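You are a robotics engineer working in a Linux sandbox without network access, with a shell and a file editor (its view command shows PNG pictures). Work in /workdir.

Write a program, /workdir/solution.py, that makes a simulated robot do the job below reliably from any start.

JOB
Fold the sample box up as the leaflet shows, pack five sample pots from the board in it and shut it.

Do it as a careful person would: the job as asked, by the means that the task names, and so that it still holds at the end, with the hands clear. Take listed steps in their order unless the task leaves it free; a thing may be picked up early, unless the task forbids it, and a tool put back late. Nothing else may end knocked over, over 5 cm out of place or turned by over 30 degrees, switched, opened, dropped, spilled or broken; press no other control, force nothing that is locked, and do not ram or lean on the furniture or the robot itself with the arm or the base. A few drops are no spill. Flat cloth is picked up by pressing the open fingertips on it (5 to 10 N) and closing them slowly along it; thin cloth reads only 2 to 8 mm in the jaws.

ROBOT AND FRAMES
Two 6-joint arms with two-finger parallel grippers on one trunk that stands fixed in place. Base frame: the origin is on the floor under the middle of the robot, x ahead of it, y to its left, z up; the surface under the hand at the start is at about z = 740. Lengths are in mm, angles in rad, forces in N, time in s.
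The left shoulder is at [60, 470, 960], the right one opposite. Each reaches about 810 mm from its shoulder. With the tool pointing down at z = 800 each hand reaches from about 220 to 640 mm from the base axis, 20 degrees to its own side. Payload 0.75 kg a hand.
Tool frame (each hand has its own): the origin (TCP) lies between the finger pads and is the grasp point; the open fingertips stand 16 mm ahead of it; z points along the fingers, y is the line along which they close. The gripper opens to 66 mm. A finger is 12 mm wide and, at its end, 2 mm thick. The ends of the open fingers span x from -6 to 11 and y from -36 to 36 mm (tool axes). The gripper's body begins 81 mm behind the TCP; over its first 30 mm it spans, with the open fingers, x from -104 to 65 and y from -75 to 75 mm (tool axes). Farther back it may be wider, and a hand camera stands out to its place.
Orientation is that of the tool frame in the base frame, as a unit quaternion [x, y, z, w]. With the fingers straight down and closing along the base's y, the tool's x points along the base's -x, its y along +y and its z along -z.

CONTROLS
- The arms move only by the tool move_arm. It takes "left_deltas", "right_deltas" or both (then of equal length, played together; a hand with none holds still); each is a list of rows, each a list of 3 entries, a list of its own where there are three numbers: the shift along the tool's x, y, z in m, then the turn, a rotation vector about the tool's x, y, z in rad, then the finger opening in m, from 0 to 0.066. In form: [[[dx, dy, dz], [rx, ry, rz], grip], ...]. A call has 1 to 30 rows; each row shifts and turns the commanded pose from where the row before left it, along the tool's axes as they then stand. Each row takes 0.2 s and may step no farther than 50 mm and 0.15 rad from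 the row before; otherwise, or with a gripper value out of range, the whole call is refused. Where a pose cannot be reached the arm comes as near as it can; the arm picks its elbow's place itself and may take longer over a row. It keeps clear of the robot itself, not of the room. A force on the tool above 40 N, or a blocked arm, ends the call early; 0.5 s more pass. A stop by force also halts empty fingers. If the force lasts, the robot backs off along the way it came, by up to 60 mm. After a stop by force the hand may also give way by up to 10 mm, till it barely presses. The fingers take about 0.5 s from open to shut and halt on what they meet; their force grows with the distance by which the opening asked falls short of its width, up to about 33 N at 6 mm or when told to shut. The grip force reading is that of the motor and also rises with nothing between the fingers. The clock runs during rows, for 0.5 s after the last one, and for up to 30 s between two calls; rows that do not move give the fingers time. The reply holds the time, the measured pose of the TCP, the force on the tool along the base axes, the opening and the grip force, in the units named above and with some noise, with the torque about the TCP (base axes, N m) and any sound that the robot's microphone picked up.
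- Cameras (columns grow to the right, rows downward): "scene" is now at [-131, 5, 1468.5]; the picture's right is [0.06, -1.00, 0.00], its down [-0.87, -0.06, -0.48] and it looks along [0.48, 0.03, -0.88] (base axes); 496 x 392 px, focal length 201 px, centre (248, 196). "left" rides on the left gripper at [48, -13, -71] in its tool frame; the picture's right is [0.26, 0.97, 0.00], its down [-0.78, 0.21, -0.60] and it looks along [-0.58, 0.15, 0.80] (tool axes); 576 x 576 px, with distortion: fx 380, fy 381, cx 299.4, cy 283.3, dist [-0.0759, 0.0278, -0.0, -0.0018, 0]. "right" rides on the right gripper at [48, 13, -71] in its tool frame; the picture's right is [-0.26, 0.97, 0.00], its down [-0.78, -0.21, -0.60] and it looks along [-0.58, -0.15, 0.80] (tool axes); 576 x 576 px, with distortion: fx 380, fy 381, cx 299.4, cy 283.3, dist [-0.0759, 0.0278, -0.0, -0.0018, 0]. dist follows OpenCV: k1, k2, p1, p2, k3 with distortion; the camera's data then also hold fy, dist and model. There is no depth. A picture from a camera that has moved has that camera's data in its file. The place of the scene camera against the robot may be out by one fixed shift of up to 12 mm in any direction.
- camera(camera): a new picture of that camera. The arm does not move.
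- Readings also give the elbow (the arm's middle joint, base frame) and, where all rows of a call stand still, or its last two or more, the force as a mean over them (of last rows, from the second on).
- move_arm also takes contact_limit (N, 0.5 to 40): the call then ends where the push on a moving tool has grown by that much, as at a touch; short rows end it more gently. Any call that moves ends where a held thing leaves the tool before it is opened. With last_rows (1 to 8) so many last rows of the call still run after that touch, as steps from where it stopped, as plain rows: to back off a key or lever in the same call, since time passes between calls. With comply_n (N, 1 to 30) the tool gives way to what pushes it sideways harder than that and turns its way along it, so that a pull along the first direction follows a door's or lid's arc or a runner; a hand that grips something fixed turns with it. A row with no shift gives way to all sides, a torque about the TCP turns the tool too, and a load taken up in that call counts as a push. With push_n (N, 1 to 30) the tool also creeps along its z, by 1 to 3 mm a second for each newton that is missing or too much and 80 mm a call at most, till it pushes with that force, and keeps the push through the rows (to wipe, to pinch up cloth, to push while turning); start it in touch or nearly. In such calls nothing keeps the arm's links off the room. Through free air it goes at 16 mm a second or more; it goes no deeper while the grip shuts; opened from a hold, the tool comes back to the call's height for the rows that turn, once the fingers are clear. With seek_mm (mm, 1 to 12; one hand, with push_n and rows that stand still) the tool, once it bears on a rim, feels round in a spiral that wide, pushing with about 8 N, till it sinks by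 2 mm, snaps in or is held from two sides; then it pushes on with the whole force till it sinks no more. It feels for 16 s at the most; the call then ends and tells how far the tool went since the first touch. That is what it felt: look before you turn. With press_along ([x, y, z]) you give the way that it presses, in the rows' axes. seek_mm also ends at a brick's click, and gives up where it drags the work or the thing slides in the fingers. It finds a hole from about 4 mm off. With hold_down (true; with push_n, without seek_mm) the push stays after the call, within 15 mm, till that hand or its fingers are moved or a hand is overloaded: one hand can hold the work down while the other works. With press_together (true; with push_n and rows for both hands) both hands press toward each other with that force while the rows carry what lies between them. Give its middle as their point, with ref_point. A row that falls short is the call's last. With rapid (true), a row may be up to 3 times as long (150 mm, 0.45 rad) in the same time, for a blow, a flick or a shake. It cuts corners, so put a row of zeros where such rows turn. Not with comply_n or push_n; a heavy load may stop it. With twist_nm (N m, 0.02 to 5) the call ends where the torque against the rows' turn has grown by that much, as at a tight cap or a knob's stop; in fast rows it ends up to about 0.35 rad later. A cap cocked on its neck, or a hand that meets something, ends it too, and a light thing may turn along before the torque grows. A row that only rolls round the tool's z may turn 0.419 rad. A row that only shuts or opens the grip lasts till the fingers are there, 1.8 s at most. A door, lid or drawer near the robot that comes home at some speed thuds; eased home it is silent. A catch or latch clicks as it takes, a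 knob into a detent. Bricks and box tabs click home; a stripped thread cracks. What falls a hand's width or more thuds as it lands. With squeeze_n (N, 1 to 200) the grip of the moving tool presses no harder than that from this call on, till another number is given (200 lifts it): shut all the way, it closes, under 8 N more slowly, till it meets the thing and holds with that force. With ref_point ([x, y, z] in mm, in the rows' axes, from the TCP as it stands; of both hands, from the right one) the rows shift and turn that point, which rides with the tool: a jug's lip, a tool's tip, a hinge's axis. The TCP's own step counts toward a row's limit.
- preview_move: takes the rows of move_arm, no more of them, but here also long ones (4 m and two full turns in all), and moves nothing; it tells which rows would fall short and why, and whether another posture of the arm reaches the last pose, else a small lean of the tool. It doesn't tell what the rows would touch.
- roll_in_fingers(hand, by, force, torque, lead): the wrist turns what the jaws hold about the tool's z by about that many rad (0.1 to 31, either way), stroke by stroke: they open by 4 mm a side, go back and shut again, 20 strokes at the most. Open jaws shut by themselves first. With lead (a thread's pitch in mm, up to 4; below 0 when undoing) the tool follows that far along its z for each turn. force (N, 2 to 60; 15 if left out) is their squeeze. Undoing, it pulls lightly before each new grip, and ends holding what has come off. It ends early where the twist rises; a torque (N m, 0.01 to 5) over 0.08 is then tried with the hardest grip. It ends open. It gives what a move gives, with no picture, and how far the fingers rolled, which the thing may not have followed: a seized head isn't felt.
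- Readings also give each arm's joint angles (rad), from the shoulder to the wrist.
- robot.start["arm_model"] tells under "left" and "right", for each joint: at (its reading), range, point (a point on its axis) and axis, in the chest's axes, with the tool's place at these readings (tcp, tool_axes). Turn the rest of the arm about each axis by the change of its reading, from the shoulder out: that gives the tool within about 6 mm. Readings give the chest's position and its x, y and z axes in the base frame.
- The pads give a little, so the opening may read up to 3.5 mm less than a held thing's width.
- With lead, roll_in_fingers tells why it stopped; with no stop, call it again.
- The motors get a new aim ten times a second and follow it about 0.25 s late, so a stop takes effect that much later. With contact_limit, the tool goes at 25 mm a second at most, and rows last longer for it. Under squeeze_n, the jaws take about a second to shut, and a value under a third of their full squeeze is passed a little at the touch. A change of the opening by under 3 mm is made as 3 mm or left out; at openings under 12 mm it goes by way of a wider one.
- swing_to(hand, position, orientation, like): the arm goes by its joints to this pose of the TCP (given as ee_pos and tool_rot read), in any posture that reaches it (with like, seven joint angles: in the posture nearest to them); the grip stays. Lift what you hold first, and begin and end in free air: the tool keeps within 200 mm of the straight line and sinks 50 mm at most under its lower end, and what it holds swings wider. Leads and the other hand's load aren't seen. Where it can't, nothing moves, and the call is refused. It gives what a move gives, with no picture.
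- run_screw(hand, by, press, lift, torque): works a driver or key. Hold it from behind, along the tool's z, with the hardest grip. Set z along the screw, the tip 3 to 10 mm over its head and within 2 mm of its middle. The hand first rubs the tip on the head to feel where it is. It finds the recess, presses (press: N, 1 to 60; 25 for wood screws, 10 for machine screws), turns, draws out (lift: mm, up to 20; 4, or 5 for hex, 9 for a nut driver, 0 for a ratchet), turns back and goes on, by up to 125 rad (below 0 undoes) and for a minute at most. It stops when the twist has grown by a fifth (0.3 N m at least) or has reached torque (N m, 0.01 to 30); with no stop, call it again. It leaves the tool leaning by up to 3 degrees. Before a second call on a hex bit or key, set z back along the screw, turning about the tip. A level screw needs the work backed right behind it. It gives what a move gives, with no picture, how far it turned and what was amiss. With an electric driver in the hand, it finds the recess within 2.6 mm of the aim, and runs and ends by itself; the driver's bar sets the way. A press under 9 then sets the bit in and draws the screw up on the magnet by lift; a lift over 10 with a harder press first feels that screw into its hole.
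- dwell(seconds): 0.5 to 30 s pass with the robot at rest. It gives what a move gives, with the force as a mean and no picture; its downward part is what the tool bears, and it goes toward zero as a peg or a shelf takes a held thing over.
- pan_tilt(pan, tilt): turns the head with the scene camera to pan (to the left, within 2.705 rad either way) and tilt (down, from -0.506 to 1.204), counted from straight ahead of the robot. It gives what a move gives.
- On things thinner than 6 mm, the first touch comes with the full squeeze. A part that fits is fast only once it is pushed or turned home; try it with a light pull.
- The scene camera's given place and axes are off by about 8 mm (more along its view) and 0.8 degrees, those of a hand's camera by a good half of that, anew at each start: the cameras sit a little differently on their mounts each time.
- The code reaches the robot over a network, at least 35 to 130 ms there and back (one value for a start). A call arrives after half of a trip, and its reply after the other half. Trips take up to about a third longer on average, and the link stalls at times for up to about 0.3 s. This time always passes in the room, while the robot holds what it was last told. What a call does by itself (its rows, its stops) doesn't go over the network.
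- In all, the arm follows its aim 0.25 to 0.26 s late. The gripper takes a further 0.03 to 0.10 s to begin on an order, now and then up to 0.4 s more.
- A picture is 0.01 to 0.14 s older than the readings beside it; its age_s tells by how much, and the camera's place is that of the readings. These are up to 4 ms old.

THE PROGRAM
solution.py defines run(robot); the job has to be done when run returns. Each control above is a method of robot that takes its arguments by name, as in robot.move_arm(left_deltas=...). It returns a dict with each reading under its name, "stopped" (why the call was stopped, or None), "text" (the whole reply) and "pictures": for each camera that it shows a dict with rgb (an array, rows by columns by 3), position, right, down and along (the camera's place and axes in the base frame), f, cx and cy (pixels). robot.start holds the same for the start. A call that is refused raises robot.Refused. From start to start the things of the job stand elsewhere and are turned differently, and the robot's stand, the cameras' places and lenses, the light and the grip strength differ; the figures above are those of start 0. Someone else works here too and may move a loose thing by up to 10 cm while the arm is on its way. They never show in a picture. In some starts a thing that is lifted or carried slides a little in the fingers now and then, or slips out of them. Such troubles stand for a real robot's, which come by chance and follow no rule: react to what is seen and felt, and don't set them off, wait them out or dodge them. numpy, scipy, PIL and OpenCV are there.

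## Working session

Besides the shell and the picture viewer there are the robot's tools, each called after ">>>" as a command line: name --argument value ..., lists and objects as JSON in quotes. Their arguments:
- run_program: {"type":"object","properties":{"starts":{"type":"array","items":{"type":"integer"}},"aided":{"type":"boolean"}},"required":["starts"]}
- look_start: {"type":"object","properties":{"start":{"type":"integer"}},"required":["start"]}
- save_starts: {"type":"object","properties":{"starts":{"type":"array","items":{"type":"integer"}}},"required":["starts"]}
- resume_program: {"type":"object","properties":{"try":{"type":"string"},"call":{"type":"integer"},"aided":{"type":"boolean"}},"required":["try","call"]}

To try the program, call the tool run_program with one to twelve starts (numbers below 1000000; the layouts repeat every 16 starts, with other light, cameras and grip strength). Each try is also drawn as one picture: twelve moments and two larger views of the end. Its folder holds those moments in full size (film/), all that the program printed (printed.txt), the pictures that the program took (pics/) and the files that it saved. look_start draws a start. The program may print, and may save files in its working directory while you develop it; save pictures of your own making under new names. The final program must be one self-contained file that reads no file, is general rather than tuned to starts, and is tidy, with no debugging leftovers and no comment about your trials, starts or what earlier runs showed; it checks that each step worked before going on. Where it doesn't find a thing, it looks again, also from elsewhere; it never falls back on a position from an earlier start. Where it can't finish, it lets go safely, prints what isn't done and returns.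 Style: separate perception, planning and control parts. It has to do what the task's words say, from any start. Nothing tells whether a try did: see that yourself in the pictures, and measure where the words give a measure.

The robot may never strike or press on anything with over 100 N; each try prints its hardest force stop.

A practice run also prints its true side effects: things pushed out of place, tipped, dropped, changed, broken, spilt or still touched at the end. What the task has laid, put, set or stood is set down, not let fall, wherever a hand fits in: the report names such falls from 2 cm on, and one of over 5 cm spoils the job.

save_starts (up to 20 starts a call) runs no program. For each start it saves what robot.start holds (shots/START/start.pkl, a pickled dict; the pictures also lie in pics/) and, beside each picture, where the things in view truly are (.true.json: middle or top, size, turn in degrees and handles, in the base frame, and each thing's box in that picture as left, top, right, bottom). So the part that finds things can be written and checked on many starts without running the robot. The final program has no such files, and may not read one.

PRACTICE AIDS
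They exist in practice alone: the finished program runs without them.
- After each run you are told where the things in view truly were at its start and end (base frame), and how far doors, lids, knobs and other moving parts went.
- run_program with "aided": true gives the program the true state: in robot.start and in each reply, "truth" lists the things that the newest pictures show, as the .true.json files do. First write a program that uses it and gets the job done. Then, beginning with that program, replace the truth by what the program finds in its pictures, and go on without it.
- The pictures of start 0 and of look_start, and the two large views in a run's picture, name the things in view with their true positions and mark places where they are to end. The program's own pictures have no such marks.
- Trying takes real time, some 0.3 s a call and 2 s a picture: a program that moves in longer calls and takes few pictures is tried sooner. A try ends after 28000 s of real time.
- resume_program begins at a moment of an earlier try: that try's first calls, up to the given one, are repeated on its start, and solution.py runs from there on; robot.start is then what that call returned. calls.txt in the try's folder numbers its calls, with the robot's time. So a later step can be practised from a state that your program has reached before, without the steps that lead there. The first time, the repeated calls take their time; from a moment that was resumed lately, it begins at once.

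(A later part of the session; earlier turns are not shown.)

```bash
cd /workdir && cat src/c_plan.py
```

```text
# ======================================================================================================================
# Planning: room for the arms
# ======================================================================================================================

WRIST_REACH, BODY_MARGIN, HAND_MARGIN, FINGER_MARGIN, AMPLE = 597.0, 8.0, 14.0, 2.0, 20.0


@dataclass
class World:
    """All that is known of the table: places of box, board and leaflet, feet of loose pots, spots of packed ones."""
    box: Box
    board: np.ndarray
    leaflet: np.ndarray
    pots: list
    packed: list = field(default_factory=list)

    def fixtures(self):
        leaflet = [] if self.leaflet is None else leaflet_solids(self.leaflet)
        return [PLINTH, board_solid(self.board), *leaflet, *map(pot_solid, self.pots)]

    def contents(self):
        return [pot_solid(self.box.frame.out([x, y, CARD])) for x, y in self.packed]

    def bent(self, angles):
        return replace(self, box=self.box.bent(angles))

    def at(self, place):
        return replace(self, box=self.box.at(place))


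def joint_room(hand, joints):
    """For each posture, how far it is from the ends of the arm's range, in mm at the hand."""
    ends = np.minimum(joints - JOINT_RANGE[:, 0], JOINT_RANGE[:, 1] - joints).min(-1)
    upper = np.linalg.norm(UPPER_ARM)
    bend = joints[..., 2] - np.arctan2(UPPER_ARM[0], UPPER_ARM[2])
    stretch = np.sqrt(upper ** 2 + FOREARM ** 2 + 2 * upper * FOREARM * np.cos(bend))
    return np.minimum(200 * (ends - 0.09), WRIST_REACH - stretch)


def ball_room(balls, world, touching=()):
    """For each posture, the mm that hand and forearm have to spare. The fingers may touch the panels named."""
    clear = np.where(ON_FINGER, np.inf, balls[..., 2] - TABLE_Z - CARD)
    for solid in world.fixtures() + world.contents():
        clear = np.minimum(clear, solid.distance(balls))
    for name, solid in world.box.raised_solids().items():
        clear = np.minimum(clear, np.where(ON_FINGER & (name in touching), np.inf, solid.distance(balls)))
    clear = clear - BALL_RADII
    return np.where(ON_FINGER, 3 * (clear - FINGER_MARGIN), clear - BODY_MARGIN).min(-1)


def room_between(balls, others):
    """For each posture of one arm, the mm to spare from all the postures of the other."""
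    gaps = cdist(balls.reshape(-1, 3), others.reshape(-1, 3)) - np.tile(BALL_RADII, others[..., 0, 0].size)
    return (gaps.min(-1).reshape(balls.shape[:-1]) - BALL_RADII).min(-1) - HAND_MARGIN


def park_joints(hand):
    waist = 40.0 if hand == 'left' else 0.0
    return solve_arm(hand, SHOULDER[hand] + vectors(200 * cosd(waist), 200 * sind(waist), 80), hand_rot(waist + 90))


def plan_travel(hand, start, goal, gap, world, others):
    """Joint angles along a free way between two postures, lifting the arm as far as needed."""
    def spare(joints):
        balls = Arm(hand, joints).balls(gap)
        return np.minimum(ball_room(balls, world), room_between(balls, others))

    def lifted(joints, by):
        return joints - by * np.eye(6)[1]

    needed, park = min(6.0, spare(np.array([start, goal])).min() - 1), park_joints(hand)
    lifts = sorted(itertools.product((0, 0.12, 0.25, 0.4, 0.6), repeat=2), key=sum)
    routes = [[lifted(start, a), lifted(goal, b)] for a, b in lifts]
    routes += [[lifted(start, a), np.r_[start[0], park[1:3], start[3:]], np.r_[goal[0], park[1:3], goal[3:]], lifted(goal, b)]
               for a, b in lifts]
    for route in routes:
        if spare(polyline([start, *route, goal], 0.06)).min() >= needed:
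            return polyline([start, *route, goal], 0.17)[1:]
    raise Trouble(f'there is no free way for the {hand} arm')


def leaning(hand, points, lean, roll):
    """Fingers down, the wrist leaning toward the arm's shoulder."""
    x, y, _ = np.moveaxis(SHOULDER[hand] - points, -1, 0)
    return hand_rot(np.degrees(np.arctan2(y, x)), lean) @ turn(2, roll)


def plan_view(hand, seat, target, distance, world, others, near, taken=()):
    """A posture in which the hand's camera looks down at a point, from another side than in the views already taken."""
    lean, roll, factor = grid(np.arange(-30, 46, 7.5), np.arange(-180, 180, 15.0), [1.0, 1.2, 1.45]).T
    rots = leaning(hand, target, lean, roll)
    along = rots @ seat.rot[:, 2]
    joints = solve_arm(hand, target - along * (distance * factor)[:, None] - rots @ seat.origin, rots)
    merit = -60 * np.hypot(along[:, 0], along[:, 1]) ** 2 - 40 * factor - 4 * np.abs(joints - near).max(-1)
    for view in taken:
        merit += 25 * np.minimum(np.linalg.norm(rots[:, :, 0] - view.carrier().rot[:, 0], axis=-1), 1.4)
    reachable = np.flatnonzero(joint_room(hand, joints) > 5)
    balls = Arm(hand, joints[reachable]).balls(FULL_GAP)
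    free = reachable[(ball_room(balls, world) > 12) & (room_between(balls, others) > 10)
                     & (balls[..., 2].min(-1) > TABLE_Z + 70)]
    return joints[free[np.argmax(merit[free])]] if len(free) else None


# ======================================================================================================================
# Planning: the strokes of each step, in the frame of the box
# ======================================================================================================================

@dataclass
class Way:
    """One way to do a step: named strokes, the panels that the fingers touch, and the panel angles passed through."""
    strokes: dict
    touching: tuple = ()
    stages: tuple = ({},)
    held_on: tuple = ()
    cost: float = 0.0
    frame: Frame = field(default_factory=lambda: Frame.flat(0, 0, 0))

    def __post_init__(self):
        self.outline = sum((s[np.unique(np.linspace(0, len(s) - 1, 4).astype(int))] for s in self.strokes.values()),
                           next(iter(self.strokes.values()))[0]).placed(self.frame)


@dataclass
class Plan:
    """A way, the hand that takes it, and the pose in which the other hand holds the box down."""
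    way: Way
    hand: str
    merit: float
    hold: Stroke = None


def on_flap(radius, angle, inward=0.0):
    """In the frame of a crease, a point of its flap."""
    return vectors(-radius * cosd(angle) + inward * sind(angle), 0, CARD / 2 + radius * sind(angle) + inward * cosd(angle))


def prising(length, flip, lean, pumps=((0, 21), (7, 48))):
    """One finger stands behind the crease, the other takes the flap by its edge, and the hand rocks to lift it.

    Each pump, from one angle of the flap to another, lets the next one take the edge higher up on the finger."""
    def rot(tilt):
        return hand_rot(0, tilt, lean, flip)

    anchor, push = vectors(4, 0, CARD), -20 * Z
    outer = anchor - vectors(FULL_GAP - 1, 0, CARD)
    strokes = {'descend': Stroke.of_tip(outer + vectors(0, 0, [75, 45, 22, 12]), rot(-5), FULL_GAP, -flip),
               'seat': Stroke.of_tip(outer, rot(SEAT_TILTS), FULL_GAP, -flip, force=-14 * Z)}
    for number, (start, end) in enumerate(pumps):
        to_edge = on_flap(length, np.r_[start, ramp(start, end, 4)], -CARD / 2) - anchor
        slopes = np.degrees(np.arctan2(to_edge[:, 2], -to_edge[:, 0]))
        tilts = slopes - slopes[0] + LEVEL_TILT + start / 20
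        gaps = np.linalg.norm(to_edge, axis=1) * cosd(slopes - tilts)
        closing = np.r_[FULL_GAP, ramp(FULL_GAP, gaps[0], 5), [gaps[0]] * 3]
        opening = np.minimum(gaps[-1] + 3 + 5 * np.arange(len(tilts) // 2 + 3), FULL_GAP)
        strokes[f'pinch {number}'] = Stroke.of_tip(anchor, rot(tilts[0]), closing, flip,
                                                   np.where(closing > gaps[0], closing, gaps[0] - 11), push)
        strokes[f'rock {number}'] = Stroke.of_tip(anchor, rot(tilts[1:]), gaps[1:], flip, gaps[1:] - 11, push)
        strokes[f'ease {number}'] = Stroke.of_tip(anchor, rot(np.linspace(tilts[-1], 2, len(opening))), opening, flip, force=push / 3)
    return strokes


def forking(length, flip, lean):
    """From the end of the prising, the fingers go round the lifted flap and shut on it."""
    tilt, gap, lifted, radius = -30.0, 34.0, 19.0, length - 16
    upward, across = vectors(sind(tilt), 0, cosd(tilt)), vectors(cosd(tilt), 0, -sind(tilt))
    beside = on_flap(length, lifted, -CARD / 2) - 3 * across
    under = beside - upward * (beside[2] - 3) / upward[2]
    share = np.linspace(0, 1, 9)[1:]
    fork = Stroke.of_tip(np.linspace(vectors(4 - FULL_GAP, 0, 9), under, 9)[1:], hand_rot(0, 4 + (tilt - 4) * share, lean, flip),
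                         FULL_GAP + (gap - FULL_GAP) * share ** 2, -flip)
    gaps = np.maximum(gap * (1 - 1.2 * share), 0)
    shut = Stroke.of_tip(np.linspace(under + across * gap / 2, on_flap(radius, 90 + tilt), 9)[1:],
                         hand_rot(0, tilt, lean, flip), gaps)
    return {'fork': fork, 'shut': shut + shut[[-1, -1]]}, radius


def swinging(radius, start, end, flip, lean, gap=0.0):
    angles = ramp(start, end, 6)
    return Stroke.of_tip(on_flap(radius, angles), hand_rot(0, angles - 90, lean, flip), gap)


LEVEL_TILT, SEAT_TILTS = -np.degrees(np.arcsin(CARD / FULL_GAP)), np.arange(-5, 1.1, 0.5)
SIDE_PEAK, LID_FLAP_PEAK, EAR_PEAK = 128.0, 172.0, 122.0


@functools.cache
def flap_ways(name):
    """Ways to fold a side wall, a wing or the tuck flap while its parent lies flat."""
    panel, ways = PANELS[name], []
    for along, flip, lean in itertools.product((0, -22, 22, -45, 45), (1, -1), (0, -12, 12, -24, 24)):
        if 'wing' in name and abs(along) > 30:
            continue
        fork, radius = forking(panel.length, flip, lean)
        strokes = {**prising(panel.length, flip, lean), **fork, 'fold': swinging(radius, 60, SIDE_PEAK, flip, lean)}
        if 'side' in name:
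            back = swinging(radius, SIDE_PEAK, 84, flip, lean)
            back += back[[-1] * 3].opened(30)
            stages = ({name: 60}, {name: SIDE_PEAK})
        else:
            angles, share = np.linspace(SIDE_PEAK, LID_FLAP_PEAK, 12), np.linspace(0, 1, 12)
            press = Stroke.of_tip(on_flap(radius + 2, angles, -CARD / 2),
                                  hand_rot(0, (SIDE_PEAK - 90) * (1 - share) ** 1.5, lean, flip), 20, -flip, force=-6 * Z)
            strokes['fold'] += press[[0, 0]] + press
            back = Stroke.of_tip(on_flap(radius + 2, ramp(LID_FLAP_PEAK, 85, 10), -CARD), hand_rot(0, 0, lean, flip), 34, -flip)
            stages = ({name: 60}, {name: SIDE_PEAK})
        strokes['leave'] = back + back.onward(60 * Z, 20)
        ways.append(Way(strokes, (name,), stages, (), abs(along) / 8 + abs(lean) / 3, panel.frame @ Frame.flat(0, along, 0)))
    return ways


@functools.cache
def ear_ways(name):
    """One finger stands on the base inside the corner; the other comes round it from outside and takes the ear along."""
    ear, side = PANELS[name], PANELS[PANELS[name].parent]
    outward, onward = -side.frame.rot[:, 0], -ear.frame.rot[:, 0]
    corner, radius, push = vectors(side.crease[0], ear.crease[1], CARD), 27.0, -16 * Z

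    def beside_ear(angle, clear):
        angle, clear = np.reshape(angle, (-1, 1)), np.reshape(clear, (-1, 1))
        return (corner + radius * (cosd(angle) * onward - sind(angle) * outward)
                + clear * (sind(angle) * onward + cosd(angle) * outward))

    def sweeping(angles, clear, flip, force=(0, 0, 0)):
        x, y, _ = (anchor - beside_ear(angles, clear)).T
        return Stroke.of_tip(anchor, hand_rot(np.degrees(np.arctan2(y, x)), 7, 0, flip), np.minimum(np.hypot(x, y), FULL_GAP),
                             flip, force=force)

    anchor, ways = beside_ear(EAR_PEAK, -CARD / 2)[0], []
    for flip in (1, -1):
        start, angles = sweeping(0, 29, flip), ramp(0, EAR_PEAK, 8)
        fold = sweeping(0, [24, 19, 14], flip, push) + sweeping(angles, np.interp(angles, [0, 100], [12, 0]), flip, push)
        fold += replace(fold[[-1] * 3], grip=np.zeros(3))
        back = sweeping(np.linspace(EAR_PEAK, 60, 6), np.linspace(8, 16, 6), flip, push / 2)
        strokes = {'descend': start[[0] * 3].shifted(vectors(0, 0, [75, 45, 15])), 'press': start, 'fold': fold,
                   'leave': back + back.onward(70 * Z, 18).pushing(0)}
        ways.append(Way(strokes, (name, ear.parent), tuple({name: angle} for angle in (0, 60, EAR_PEAK))))
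    return ways


def chain(front, top):
    return {'front wall': front, 'wall top': top / 2, 'inner wall': top / 2}


def in_section(points, step=8.0):
    """A way through points given by their distance inward from a crease and their height."""
    inward, height = polyline(points, step).T
    return vectors(inward, 0, height)


@functools.cache
def edge_ways():
    """Ways to lift the edge of the inner wall off the table."""
    panel, ways = PANELS['wall top'], []
    for flip, lean in itertools.product((1, -1), (0, -12, 12)):
        strokes = prising(panel.length + PANELS['inner wall'].length, flip, lean)
        strokes['leave'] = strokes['ease 1'].onward(70 * Z, 18).pushing(0)
        ways.append(Way(strokes, ('wall top', 'inner wall'), (chain(0, 0), chain(0, 50)), (), abs(lean) / 3, panel.frame))
    return ways


@functools.cache
def front_ways():
    """The outer finger raises the front wall; the inner one then rolls the inner wall over, and both squeeze it home."""
    ways = []
    for along, flip, lean in itertools.product((0, -15, 15), (1, -1), (0, -15, 15)):
        rot, tilted = hand_rot(0, 0, lean, flip), hand_rot(0, 6, lean, flip)
        rising = in_section([(-112, 12), (-97, 12), (-79, 37), (-52, 45), (-18, 50), (-1, 42)])
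        rolling = in_section([(-62, 66), (-30, 70), (-2, 70), (12, 66), (22, 58), (27, 48), (28, 26)], 6)
        gaps = np.linspace(FULL_GAP, 6, 11)[1:]
        middles = in_section([(-5, 26), (3.3, 14)], 1.6)[1:]
        strokes = {
            'descend': Stroke.of_tip(vectors(-112, 0, [85, 50, 25]), tilted, FULL_GAP, -flip),
            'raise': Stroke.of_tip(rising, tilted, FULL_GAP, -flip, force=np.outer(np.linspace(0, 7, len(rising)), X)),
            'return': Stroke.of_tip(in_section([(-1, 42), (-50, 50), (-50, 120)], 15), tilted, FULL_GAP, -flip)
            + Stroke.of_tip(vectors(-62, 0, [120, 120, 95, 75]), rot, 20, flip),
            'roll': Stroke.of_tip(rolling, rot, np.minimum(np.linspace(20, 130, len(rolling)), FULL_GAP), flip,
                                  force=vectors(np.interp(rolling[:, 0], [-40, 0, 28], [0, 6, 4]), 0,
                                                np.interp(rolling[:, 0], [-10, 22], [0, -8]))),
            'squeeze': Stroke.of_tip(middles, rot, gaps) + Stroke.of_tip(middles[[-1] * 3], rot, 9.7, grip=0),
            'leave': Stroke.of_tip(vectors(3.3, 0, [14, 14, 14, 35, 60, 90]), rot, 36)}
        ways.append(Way(strokes, tuple(chain(0, 0)), (chain(0, 30), chain(90, 110)), tuple(HOLD_SPOTS),
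                        abs(along) / 8 + abs(lean) / 3, PANELS['front wall'].frame @ Frame.flat(0, along, 0)))
    return ways


def grip_ways(box):
    """Ways to take the box by a wall that stands, or to drag the flat blank with a fingertip."""
    ways = []
    for name in ('left side', 'right side'):
        angle = box.angles[name]
        for along, flip, lean in itertools.product((0, -30, 30), (1, -1), (0, -20, 20)) if angle > 50 else ():
            rot = hand_rot(0, angle - 90, lean, flip)
            descend = Stroke.of_tip(on_flap(30, angle) + vectors(0, 0, [60, 35, 15, 0]), rot, 34)
            strokes = {'descend': descend, 'grip': descend[[-1] * 4].opened(0), 'leave': descend[[3, 3, 3, 2, 1, 0]]}
            ways.append(Way(strokes, (name,), cost=abs(along) / 8 + abs(lean) / 3,
                            frame=PANELS[name].frame @ Frame.flat(0, along, 0)))
    for heading, y in itertools.product(range(0, 360, 45), (30, 60)) if not ways else ():
        descend = Stroke.of_tip(vectors(0, y, CARD + np.array([70, 40, 20, 10])), hand_rot(heading))
        ways.append(Way({'descend': descend, 'press': descend[-1].shifted(-10 * Z), 'leave': descend[::-1]}))
    return ways


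HOLD_SPOTS = {'back wall': grid([-80, 0, 80], [105]), 'lid': grid([-80, 0, 80], [150, 195, 240]),
              'left lid wing': grid([-116], [175, 220]), 'right lid wing': grid([116], [175, 220])}


def plan_hold(hand, world, way, others):
    """The best pose in which a hand can press the box on the table while the other hand takes its way."""
    spots = np.concatenate([HOLD_SPOTS[name] for name in way.held_on])
    spot, lean, roll = grid(np.arange(len(spots)), [0, 15, 30, 42], [0, 45, 90, 135, 180, -135, -90, -45]).T
    points = world.box.frame.out(vectors(*spots[spot.astype(int)].T, CARD))
    poses = Stroke.of_tip(points, leaning(hand, points, lean, roll))
    joints = solve_arm(hand, poses.tcp, poses.rot)
    spare, cost = joint_room(hand, joints), lean / 8 + np.linalg.norm(spots, axis=1)[spot.astype(int)] / 40 + np.abs(joints[:, 5])
    for stage in (*way.stages, None):
        left = np.flatnonzero(spare >= 0)
        if not len(left):
            return None, -np.inf
        balls = Arm(hand, joints[left]).balls(0.0)
        spare[left] = np.minimum(spare[left], room_between(balls, others) if stage is None else ball_room(balls, world.bent(stage)))
    best = np.argmax(np.where(spare >= 0, np.minimum(spare, AMPLE) - cost, -np.inf))
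    return (poses[int(best)], spare[best]) if spare[best] >= 0 else (None, -np.inf)


def rim_room(world, stages):
    """The mm that the box has to spare from the other things while it passes through these stages."""
    rim = np.concatenate([world.box.bent(stage).rim(25) for stage in stages])
    rim = rim[rim[:, 2] > TABLE_Z + 2 * CARD]
    return min(solid.distance(rim).min() for solid in world.fixtures()) - BODY_MARGIN if len(rim) else np.inf


def choose(ways, world, enough=np.inf):
    """The best plan that these ways offer where the box now is, or the first with enough room; None if there is none."""
    ranked, box_room = [], rim_room(world, ways[0].stages)
    for way, hand in itertools.product(ways, HANDS) if box_room >= 0 else ():
        path = way.outline.placed(world.box.frame)
        joints = solve_arm(hand, path.tcp, path.rot)
        spare = min(joint_room(hand, joints).min(), box_room, AMPLE)
        if spare >= 0 and np.abs(np.diff(joints, axis=0)).max() < np.pi:
            ranked.append((spare - way.cost, spare, way, hand, joints))
    best = None
    for merit, spare, way, hand, joints in sorted(ranked, key=lambda entry: -entry[0]):
        if best and (best.merit >= merit or best.merit + best.way.cost >= enough):
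            break
        balls, hold = Arm(hand, joints).balls(way.outline.gap), None
        spare = min(spare, *(ball_room(balls, world.bent(stage), way.touching).min() for stage in way.stages))
        if way.held_on and spare >= 0:
            hold, hold_room = plan_hold(OTHER[hand], world, way, balls)
            spare = min(spare, hold_room)
        if spare >= 0 and (not best or spare - way.cost > best.merit):
            best = Plan(way, hand, spare - way.cost, hold)
    return best
```

```bash
cd /workdir && cat src/d_control.py src/e_job.py
```

```text
# ======================================================================================================================
# Control
# ======================================================================================================================

SAG = np.array([0.0, 2.1, 2.0, 6.0, 3.0, 0.0]) / 1000
FRICTION = np.array([0.3, 5.6, 4.5, 2.3, 3.3, 2.5]) / 1000
FRICTION_PER_LOAD = np.array([0.0, 1.0, 1.0, 5.0, 3.0, 0.0]) / 1000
ROW_SHIFT, ROW_TURN, ROW_JOINT, ROWS_PER_CALL = 42.0, 0.14, 0.17, 30


@dataclass
class Servo:
    """What is known of one arm: the joint angles ordered and aimed at, and the way that each joint last went."""
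    ordered: np.ndarray
    aim: np.ndarray
    grip: float
    drift: np.ndarray = field(default_factory=lambda: np.zeros(6))
    in_step: bool = False


class Rig:
    """Moves the soft arms to true poses, allowing for their calibration, sag, friction and load."""

    def __init__(self, robot):
        self.robot, self.reading = robot, robot.start
        self.calibration = first_calibrations(robot.start)
        self.servo = {hand: Servo(self.read_joints(hand), self.read_joints(hand), self.gap(hand)) for hand in HANDS}

    def read_joints(self, hand):
        return read_joints(self.reading, hand)

    def joints(self, hand):
        return self.read_joints(hand) + self.calibration[hand].joints

    def gap(self, hand):
        return read_gap(self.reading, hand)

    def balls(self, hand):
        return Arm(hand, self.joints(hand)).balls(self.gap(hand))[None]

    def force(self, hand):
        return np.array(self.reading[hand + '_ft_force'], float)

    def torque(self, hand):
        return np.array(self.reading[hand + '_torque'], float)

    def pose(self, hand, side=0):
        """Where the hand truly is, as a stroke of one pose."""
        arm, gap = Arm(hand, self.joints(hand)), self.gap(hand)
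        tip = arm.tcp + self.calibration[hand].shift + arm.rot @ fingertip(arm.rot, side, gap)
        return Stroke.of_tip(tip, arm.rot, gap, side, self.servo[hand].grip)

    def locate(self, hand, stroke):
        """Where the point of the hand truly is that the stroke's last pose has as its tip."""
        now = self.pose(hand)
        return now.tcp[0] + now.rot[0] @ stroke.rot[-1].T @ (stroke.tip[-1] - stroke.tcp[-1])

    def follow(self, hand, stroke, **options):
        """Plays a stroke; tells whether it ran to its end."""
        calibration = self.calibration[hand]
        joints = solve_arm(hand, stroke.tcp - calibration.shift, stroke.rot)
        if joint_room(hand, joints).min() < -15:
            raise Trouble(f'a pose is beyond the reach of the {hand} arm')
        load = Arm(hand, joints).torques(stroke.tip - calibration.shift, stroke.force)
        return self.follow_joints(hand, joints, stroke.grip, load, **options)

    def follow_joints(self, hand, joints, grips, load=0.0, **options):
        servo, aims = self.servo[hand], joints - self.calibration[hand].joints
        weights = Arm(hand, joints).weight_torques()
        orders = aims + load / JOINT_STIFFNESS - SAG * weights
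        rows = []
        for aim, order, weight, grip in zip(aims, orders, weights, np.broadcast_to(grips, len(aims))):
            servo.drift = np.clip(servo.drift + (aim - servo.aim) / 0.004, -1, 1)
            order = np.clip(order + servo.drift * (FRICTION + FRICTION_PER_LOAD * np.abs(weight)),
                            JOINT_RANGE[:, 0] + 0.002, JOINT_RANGE[:, 1] - 0.002)
            rows += self.rows_between(hand, servo.ordered, order, grip)
            servo.aim, servo.ordered, servo.grip = aim, order, float(grip)
        for first in range(0, len(rows), ROWS_PER_CALL):
            if not self.call('move_arm', **{hand + '_deltas': rows[first:first + ROWS_PER_CALL]}, **options):
                return False
        return True

    @staticmethod
    def rows_between(hand, start, end, grip):
        for count in itertools.count(max(1, int(np.ceil(np.abs(end - start).max() / ROW_JOINT)))):
            arm = Arm(hand, np.linspace(start, end, count + 1))
            back = np.swapaxes(arm.rot[:-1], 1, 2)
            shifts, turns = rotate(back, np.diff(arm.tcp, axis=0)), to_rotvec(back @ arm.rot[1:])
            if np.linalg.norm(shifts, axis=1).max() <= ROW_SHIFT and np.linalg.norm(turns, axis=1).max() <= ROW_TURN:
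                return [[list(shift / 1000), list(by), float(grip) / 1000] for shift, by in zip(shifts, turns)]

    def call(self, control, **arguments):
        try:
            self.reading = getattr(self.robot, control)(**arguments)
        except self.robot.Refused as refusal:
            for hand in HANDS:
                self.lose_step(hand)
            raise Trouble(f'{control} was refused: {refusal}') from None
        if self.reading['stopped']:
            for hand in HANDS:
                self.lose_step(hand)
        return not self.reading['stopped']

    def lose_step(self, hand):
        """The robot's own aim for this hand is no longer known exactly."""
        servo = self.servo[hand]
        servo.ordered = servo.aim = self.read_joints(hand)
        servo.in_step = False

    def regain_step(self, hand):
        """In free air, sets the robot's aim to the one on record, which rows can only change by steps."""
        servo = self.servo[hand]
        if not servo.in_step:
            arm = Arm(hand, servo.ordered)
            servo.in_step = self.call('swing_to', hand=hand, position=arm.tcp.tolist(),
                                      orientation=Rotation.from_matrix(arm.rot).as_quat().tolist())

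    def move(self, hand, stroke, **options):
        if not self.follow(hand, stroke, **options):
            raise Trouble(f'the {hand} hand was stopped: {self.reading["stopped"]}')

    def wait(self, seconds):
        self.call('dwell', seconds=seconds)

    def press(self, hand, pose, newtons):
        """Lowers a fingertip from just above onto the level surface that the pose names, and presses on it."""
        calibration = self.calibration[hand]
        self.move(hand, pose[[0] * 3].shifted(vectors(0, 0, [6, 3, 0])) + pose.pushing(-newtons / 2 * Z)
                  + pose[[0, 0]].pushing(-newtons * Z))
        found = self.locate(hand, pose)[2] - pose.tip[0, 2]
        if abs(found) > 8 or self.force(hand)[2] < newtons / 4:
            raise Trouble(f'the {hand} hand did not come to press where it should')
        calibration.shift = calibration.shift - Z * found
        self.servo[hand].aim = self.read_joints(hand)

    def picture(self, camera):
        self.wait(0.5)
        reply = self.robot.camera(camera=camera)
        return View(camera, reply['pictures'][camera], self.reading, self.calibration)


# ======================================================================================================================
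# The job
# ======================================================================================================================

SETTING_TIME = 6.0


class Bench:
    """Keeps the picture of the world up to date, and moves the hands about in it."""

    def __init__(self, robot):
        self.rig, self.world = Rig(robot), None

    def travel(self, hand, joints, grip):
        rig = self.rig
        rig.regain_step(hand)
        route = plan_travel(hand, rig.joints(hand), joints, max(grip, rig.gap(hand)), self.world, rig.balls(OTHER[hand]))
        if not rig.follow_joints(hand, route, grip):
            raise Trouble(f'the {hand} arm was stopped on its way: {rig.reading["stopped"]}')

    def park(self, hand):
        if np.abs(self.rig.joints(hand) - park_joints(hand))[:3].max() > 0.1:
            self.travel(hand, park_joints(hand), self.rig.servo[hand].grip)

    def reach(self, hand, stroke):
        """Travels to where a stroke begins."""
        self.travel(hand, solve_arm(hand, stroke.tcp[0] - self.rig.calibration[hand].shift, stroke.rot[0]), stroke.grip[0])

    def view(self, hand, target, distance, taken=()):
        rig = self.rig
        joints = plan_view(hand, rig.calibration[hand].seat, target, distance, self.world, rig.balls(OTHER[hand]),
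                           rig.joints(hand), taken)
        if joints is None:
            raise Trouble(f'the {hand} camera cannot be brought over the place')
        self.travel(hand, joints, FULL_GAP)
        return rig.picture(hand)

    def survey(self):
        rig = self.rig
        for hand in HANDS:
            rig.regain_step(hand)
            rig.follow_joints(hand, park_joints(hand)[None], FULL_GAP)
        scene = rig.picture('scene')
        blank = find_blank(scene)
        self.world = self.surroundings(scene, blank.box)
        views = [scene]
        for hand in HANDS:
            taken = []
            for distance in (330, 260, 260, 300):
                view = self.view(hand, blank.box.frame.out([0, 40, 0]), distance, taken)
                if not taken:
                    find_mount(view)
                align(view, blank, 7)
                sighting = Sighting(view, blank, self.world.fixtures())
                adjust([sighting], [(view.nudge, 0, (25, 25, 25, 4, 4, 4))], (12, 8, 5, 3))
                taken.append(view)
                if sighting.agreement().mean() > 0.6:
                    views.append(view)
                    calibrate(views, blank)
            self.park(hand)
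        self.world = self.surroundings(scene, blank.box)

    def surroundings(self, scene, box):
        pots = find_pots(scene, (420, 0), (230, 480), 2 * BOARD_HALF[2], 0.5)
        return World(box, find_board(scene, pots), find_leaflet(scene), pots)

    def look(self, hand, spot, loose=()):
        """Finds the box anew from above a spot of it."""
        self.refit([self.view(hand, self.world.box.frame.out([*spot, 0]), 260)], loose)

    def refit(self, views, loose=()):
        self.world.box, agreement = find_box(views, self.world.box, self.world.fixtures()[1:], loose)


class Job(Bench):
    def placed(self, plan):
        frame = self.world.box.frame @ plan.way.frame
        return {name: stroke.placed(frame) for name, stroke in plan.way.strokes.items()}

    def begin(self, plan):
        """Brings the hands to their work, and gives the strokes for where the box is then seen to be."""
        rig, other = self.rig, OTHER[plan.hand]
        self.park(other)
        self.reach(plan.hand, self.placed(plan)['descend'])
        self.refit([rig.picture(plan.hand)])
        if plan.hold:
            self.reach(other, plan.hold.shifted(70 * Z))
            rig.move(other, plan.hold.shifted(70 * Z).onward(-58 * Z, 20))
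            rig.press(other, plan.hold, 20)
        return self.placed(plan)

    def let_go(self, plan):
        if plan.hold:
            self.rig.move(OTHER[plan.hand], plan.hold + plan.hold.onward(70 * Z, 15))
            self.park(OTHER[plan.hand])

    def prise(self, plan, strokes):
        """Lifts a flap off the table; gives the turn by which the hand was found to be out of level."""
        rig, hand = self.rig, plan.hand
        axis = (self.world.box.frame @ plan.way.frame).rot[:, 1]
        seat = strokes['seat']
        rig.move(hand, strokes['descend'])
        rig.press(hand, seat[0], 14)
        for row in range(1, len(seat)):
            rig.move(hand, seat[row])
            if rig.torque(hand) @ axis < 0:
                break
        bias = from_rotvec(np.radians(SEAT_TILTS[row] - 0.6 - LEVEL_TILT) * axis)
        self.note('seat', SEAT_TILTS[row])
        for number in range(sum(name.startswith('pinch') for name in strokes)):
            rig.move(hand, strokes[f'pinch {number}'].turned(bias), squeeze_n=11)
            pinched = rig.gap(hand)
            rig.move(hand, strokes[f'rock {number}'].turned(bias))
            rig.wait(1.5)
            self.note('rock', pinched, rig.gap(hand))
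            rig.move(hand, strokes[f'ease {number}'].turned(bias))
            self.note('eased')
        return bias

    def fold_flap(self, plan):
        rig, hand, name = self.rig, plan.hand, plan.way.touching[0]
        strokes = self.begin(plan)
        bias = self.prise(plan, strokes)
        rig.move(hand, strokes['fork'].turned(bias))
        rig.move(hand, strokes['shut'].turned(bias), squeeze_n=25)
        self.note('shut', rig.gap(hand))
        rig.move(hand, strokes['fold'].turned(bias))
        rig.wait(SETTING_TIME)
        self.note('peak')
        rig.move(hand, strokes['leave'].turned(bias))
        self.world = self.world.bent({name: SET_SHARE * (SIDE_PEAK if 'side' in name else LID_FLAP_PEAK)})
        self.look(hand, PANELS[name].crease, [name])

    def fold_ear(self, plan):
        rig, hand, name = self.rig, plan.hand, plan.way.touching[0]
        strokes = self.begin(plan)
        rig.move(hand, strokes['descend'])
        rig.press(hand, strokes['press'], 16)
        self.note('down')
        rig.move(hand, strokes['fold'], squeeze_n=12)
        rig.wait(SETTING_TIME)
        self.note('peak', rig.gap(hand))
        rig.move(hand, strokes['leave'])
        self.let_go(plan)
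        self.world = self.world.bent({name: SET_SHARE * EAR_PEAK})
        self.look(hand, PANELS[name].crease, [name])

    def lift_edge(self, plan):
        strokes = self.begin(plan)
        bias = self.prise(plan, strokes)
        self.rig.move(plan.hand, strokes['leave'].turned(bias))
        self.world = self.world.bent(chain(0, 29))
        self.look(plan.hand, PANELS['front wall'].crease, chain(0, 0))

    def roll_front(self, plan):
        rig, hand = self.rig, plan.hand
        strokes = self.begin(plan)
        rig.move(hand, strokes['descend'], squeeze_n=200)
        for name in ('raise', 'return', 'roll', 'squeeze', 'leave'):
            self.trace(name, hand, strokes[name], 4 if name in ('raise', 'roll', 'squeeze') else 1)
            if name in ('raise', 'squeeze'):
                rig.wait(SETTING_TIME)
        self.let_go(plan)
        self.world = self.world.bent(chain(90, 180))
        self.look(plan.hand, PANELS['front wall'].crease, chain(0, 0))

    def slide(self, plan, places):
        """Takes hold of the box and moves it through these places."""
        rig, hand = self.rig, plan.hand
        strokes = self.begin(plan)
        home = self.world.box.frame.inverse()
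        rig.move(hand, strokes['descend'])
        if 'grip' in strokes:
            rig.move(hand, strokes['grip'], squeeze_n=25)
            held = strokes['grip'][-1].shifted(2 * Z)
        else:
            rig.press(hand, strokes['press'], 12)
            held = strokes['press']
        self.note('held', rig.gap(hand))
        path = [held.placed(on_table(place) @ home) for place in places]
        path = sum(path[1:], path[0])
        if 'press' in strokes:
            path = path.pushing(6 * unit(np.diff(path.tip, axis=0, prepend=held.tip)) - 12 * Z)
        rig.move(hand, path)
        self.world = self.world.at(places[-1])
        rig.move(hand, self.placed(plan)['leave'])
        self.look(hand, (0, 30))
```

```bash
cd /workdir && cat dev/h.py dev/x2.py
```

```text
# ---- development harness ----
import pickle,glob,io,time,os,traceback
np.set_printoptions(precision=1,suppress=True,linewidth=220)
G=globals()
class Pk(pickle.Pickler):
    def persistent_id(s,o):
        if isinstance(o,type) and G.get(o.__name__) is o and o.__module__==Trouble.__module__: return o.__name__
        if isinstance(o,Spy): return 'ROBOT'
class Up(pickle.Unpickler):
    robot=None
    def persistent_load(s,n): return s.robot if n=='ROBOT' else G[n]
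def dumps(o): f=io.BytesIO();Pk(f).dump(o);return f.getvalue()
def loads(b,robot=None): u=Up(io.BytesIO(b));u.robot=robot;return u.load()
def ab(k): return ''.join(w[0] for w in k.split()).upper() if k!='lid' else 'LID'
class Spy:
    def __init__(s,robot):
        s.r,s.Refused,s.start,s.truth,s.n=robot,robot.Refused,robot.start,{},0;s.take(robot.start)
    def take(s,r):
        pots=[t for t in r.get('truth') or [] if t['name']=='sample pot' and 'centre' in t]
        if pots: s.truth['pots']=pots
        for t in r.get('truth') or []: s.truth[t['name'].replace('sample box ','')]=t
        s.time=r.get('time',getattr(s,'time',0));s.last=r
    def __getattr__(s,k):
        f=getattr(s.r,k)
        def g(**kw):
            r=f(**kw);s.n+=1;s.take(r)
            if r.get('stopped'): print('   STOP',s.n,k,r['stopped'])
            if 'short' in r.get('text',''): print('   SHORT',s.n,[l for l in r['text'].split('\n') if 'short' in l][0][:160])
            return r
        return g
    def box(s):
        t=s.truth['sample box'];return Box(*t['centre'][:2],t['yaw'],{n:s.truth.get(n,{}).get('now',0.) for n in list(PANELS)[1:]})
def show(b): return f"{b.place} "+' '.join(f'{ab(k)}:{a:.0f}' for k,a in b.angles.items() if abs(a)>1.5)
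class Dev(Job):
    cheat=False;quiet=False
    def __init__(s,robot,prev=None):
        s.spy=Spy(robot);s.marks={};s.looks=[];s.stage=None;s.extra={}
        if not(prev and robot.start.get('time',1)>0): Job.__init__(s,s.spy)
        else:
            s.marks=pickle.load(open(glob.glob(f'/workdir/runs/{prev:03d}_*/marks.pkl')[0],'rb'))
            s.stage=min(s.marks,key=lambda k:abs(s.marks[k][0]-robot.start['time']));t,s.spy.n,b=s.marks[s.stage]
            print('resume',s.stage,t,robot.start['time']);st,T=loads(b,s.spy);s.__dict__.update(st);s.spy.truth={**T,**s.spy.truth}
            s.marks={k:v for k,v in s.marks.items() if v[0]<=t}
    def state(s): return {k:v for k,v in s.__dict__.items() if k not in('spy','marks','looks','stage')}
    def mark(s,name):
        r=s.rig.reading;s.rig.reading={k:v for k,v in r.items() if k!='pictures'}
        s.marks[name]=(s.spy.time,s.spy.n,dumps((s.state(),s.spy.truth)));s.rig.reading=r
        print(f'== {name} call {s.spy.n} t {s.spy.time:.0f}',show(s.spy.box()) if 'sample box' in s.spy.truth else '')
    def do(s,name,f,*a):
        if name in s.marks: return
        f(*a);s.mark(name)
    def note(s,tag,*v):
        if not s.quiet: print('  ',tag,*[np.round(x,1) for x in v],'|',show(s.spy.box()) if 'sample box' in s.spy.truth else '')
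    def tip(s,tag,hand,side=0):
        F=s.spy.box().frame;p=s.rig.pose(hand,side);s.note(f'{tag} {hand[0]}',F.into(p.tip[0]),s.rig.force(hand)@F.rot,s.rig.gap(hand))
    def trace(s,tag,hand,stroke,parts=1,**kw):
        for rows in np.array_split(np.arange(len(stroke)),parts):
            part=stroke[rows];s.rig.move(hand,part,**kw);F=s.world.box.frame
            s.note(tag,F.into(part.tip[-1]),F.into(s.rig.locate(hand,part)),s.rig.force(hand)@F.rot,s.rig.gap(hand))
            snd=[l for l in s.spy.last['text'].split('\n') if 'click' in l or 'sound' in l or 'hear' in l]
            if snd: print('   ',snd,{k:v for k,v in s.spy.last.items() if 'sound' in k or 'hear' in k})
    def refit(s,views,loose=()):
        before=s.world.box;aided='sample box' in s.spy.truth
        s.looks.append(dumps(dict(n=s.spy.n,world=s.world,loose=loose,truth=s.spy.box() if aided else None,views=[packview(v) for v in views])))
        r=Job.refit(s,views,loose)
        if aided:
            b,t=s.world.box,s.spy.box();d=b.place-t.place;d[2]=wrap(d[2])
            if not s.quiet: print('   fit',s.spy.n,views[0].camera[0],d,' '.join(f'{ab(k)}:{a-t.angles[k]:+.0f}' for k,a in b.angles.items() if abs(a-t.angles[k])>3))
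            if s.cheat: s.world.box=b.bent(t.angles)
        return r
    def save(s):
        pickle.dump(s.marks,open('marks.pkl','wb'));pickle.dump(s.looks,open('looks.pkl','wb'))
def packview(v):
    d=dict(v.__dict__);d['tones']=cv2.imencode('.jpg',np.clip(np.exp(v.tones)-10,0,255).round().astype(np.uint8),[1,97,cv2.IMWRITE_JPEG_SAMPLING_FACTOR,cv2.IMWRITE_JPEG_SAMPLING_FACTOR_444])[1];d['blind']=np.packbits(v.blind);return d
def unpackview(d):
    v=View.__new__(View);v.__dict__.update(d);v.tones=np.log(cv2.imdecode(d['tones'],1).astype(np.float32)+10);v.blind=np.unpackbits(d['blind'])[:v.tones[...,0].size].reshape(v.tones.shape[:2])>0;return v
def run(robot):
    j=Dev(robot,32);j.cheat=True;rig=j.rig
    def pick(ways):
        p=choose(ways,j.world);print('  plan',p and (p.hand,round(p.merit),p.way.cost,p.hold and j.world.box.frame.into(p.hold.tip[0])));return p
    def slide(to):
        a=j.world.box.place;j.slide(pick(grip_ways(j.world.box)),ramp(a,to,5))
    def inner():
        ways=[]
        for flip,lean in itertools.product((1,-1),(0,12,-12,24,-24)):
            L=52.2;fork,radius=forking(L,flip,lean)
            st={**prising(L,flip,lean),**fork,'fold':swinging(radius,60,128,flip,lean)}
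            angles, share = np.linspace(128, 172, 12), np.linspace(0, 1, 12)
            press = Stroke.of_tip(on_flap(radius + 2, angles, -CARD / 2),hand_rot(0, 38 * (1 - share) ** 1.5, lean, flip), 20, -flip, force=-6 * Z)
            st['press']=press[[0,0]]+press
            back = Stroke.of_tip(on_flap(radius + 2, ramp(172, 85, 10), -CARD), hand_rot(0, 0, lean, flip), 34, -flip)
            st['leave']=back+back.onward(60*Z,20)
            ways.append(Way(st,('wall top','inner wall'),cost=abs(lean)/3,frame=PANELS['wall top'].frame))
        plan=pick(ways);st=j.begin(plan);hand=plan.hand;bias=j.prise(plan,st)
        j.trace('fork',hand,st['fork'].turned(bias));j.trace('shut',hand,st['shut'].turned(bias),squeeze_n=25)
        j.trace('fold',hand,st['fold'].turned(bias),3);j.trace('press',hand,st['press'].turned(bias),3);rig.wait(6);j.note('peak')
        j.trace('leave',hand,st['leave'].turned(bias));j.look(hand,(0,-74))
    def front():
        ways=[]
        for flip in (1,-1):
            st=prising(54,flip,0,((0,20),(10,50),(28,75)));st['leave']=st['ease 2'].onward(90*Z,18).pushing(0)
            ways.append(Way(st,tuple(chain(0,0))+('left front ear','right front ear'),frame=PANELS['front wall'].frame))
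        plan=pick(ways);st=j.begin(plan);hand=plan.hand;bias=j.prise(plan,st);j.trace('leave',hand,st['leave']);j.look(hand,(0,-74))
    try:
        j.do('right side',lambda:j.fold_flap(pick(flap_ways('right side'))))
        for n in ('left front ear','right front ear','left back ear','right back ear'): j.do(n,lambda:j.fold_ear(pick(ear_ways(n))))
        j.do('station',slide,(470,175,-125))
        j.do('station2',slide,(480,170,-110))
        j.do('inner',inner)
        j.do('front',front)
    except Exception: traceback.print_exc(limit=-2)
    finally: j.save()
```

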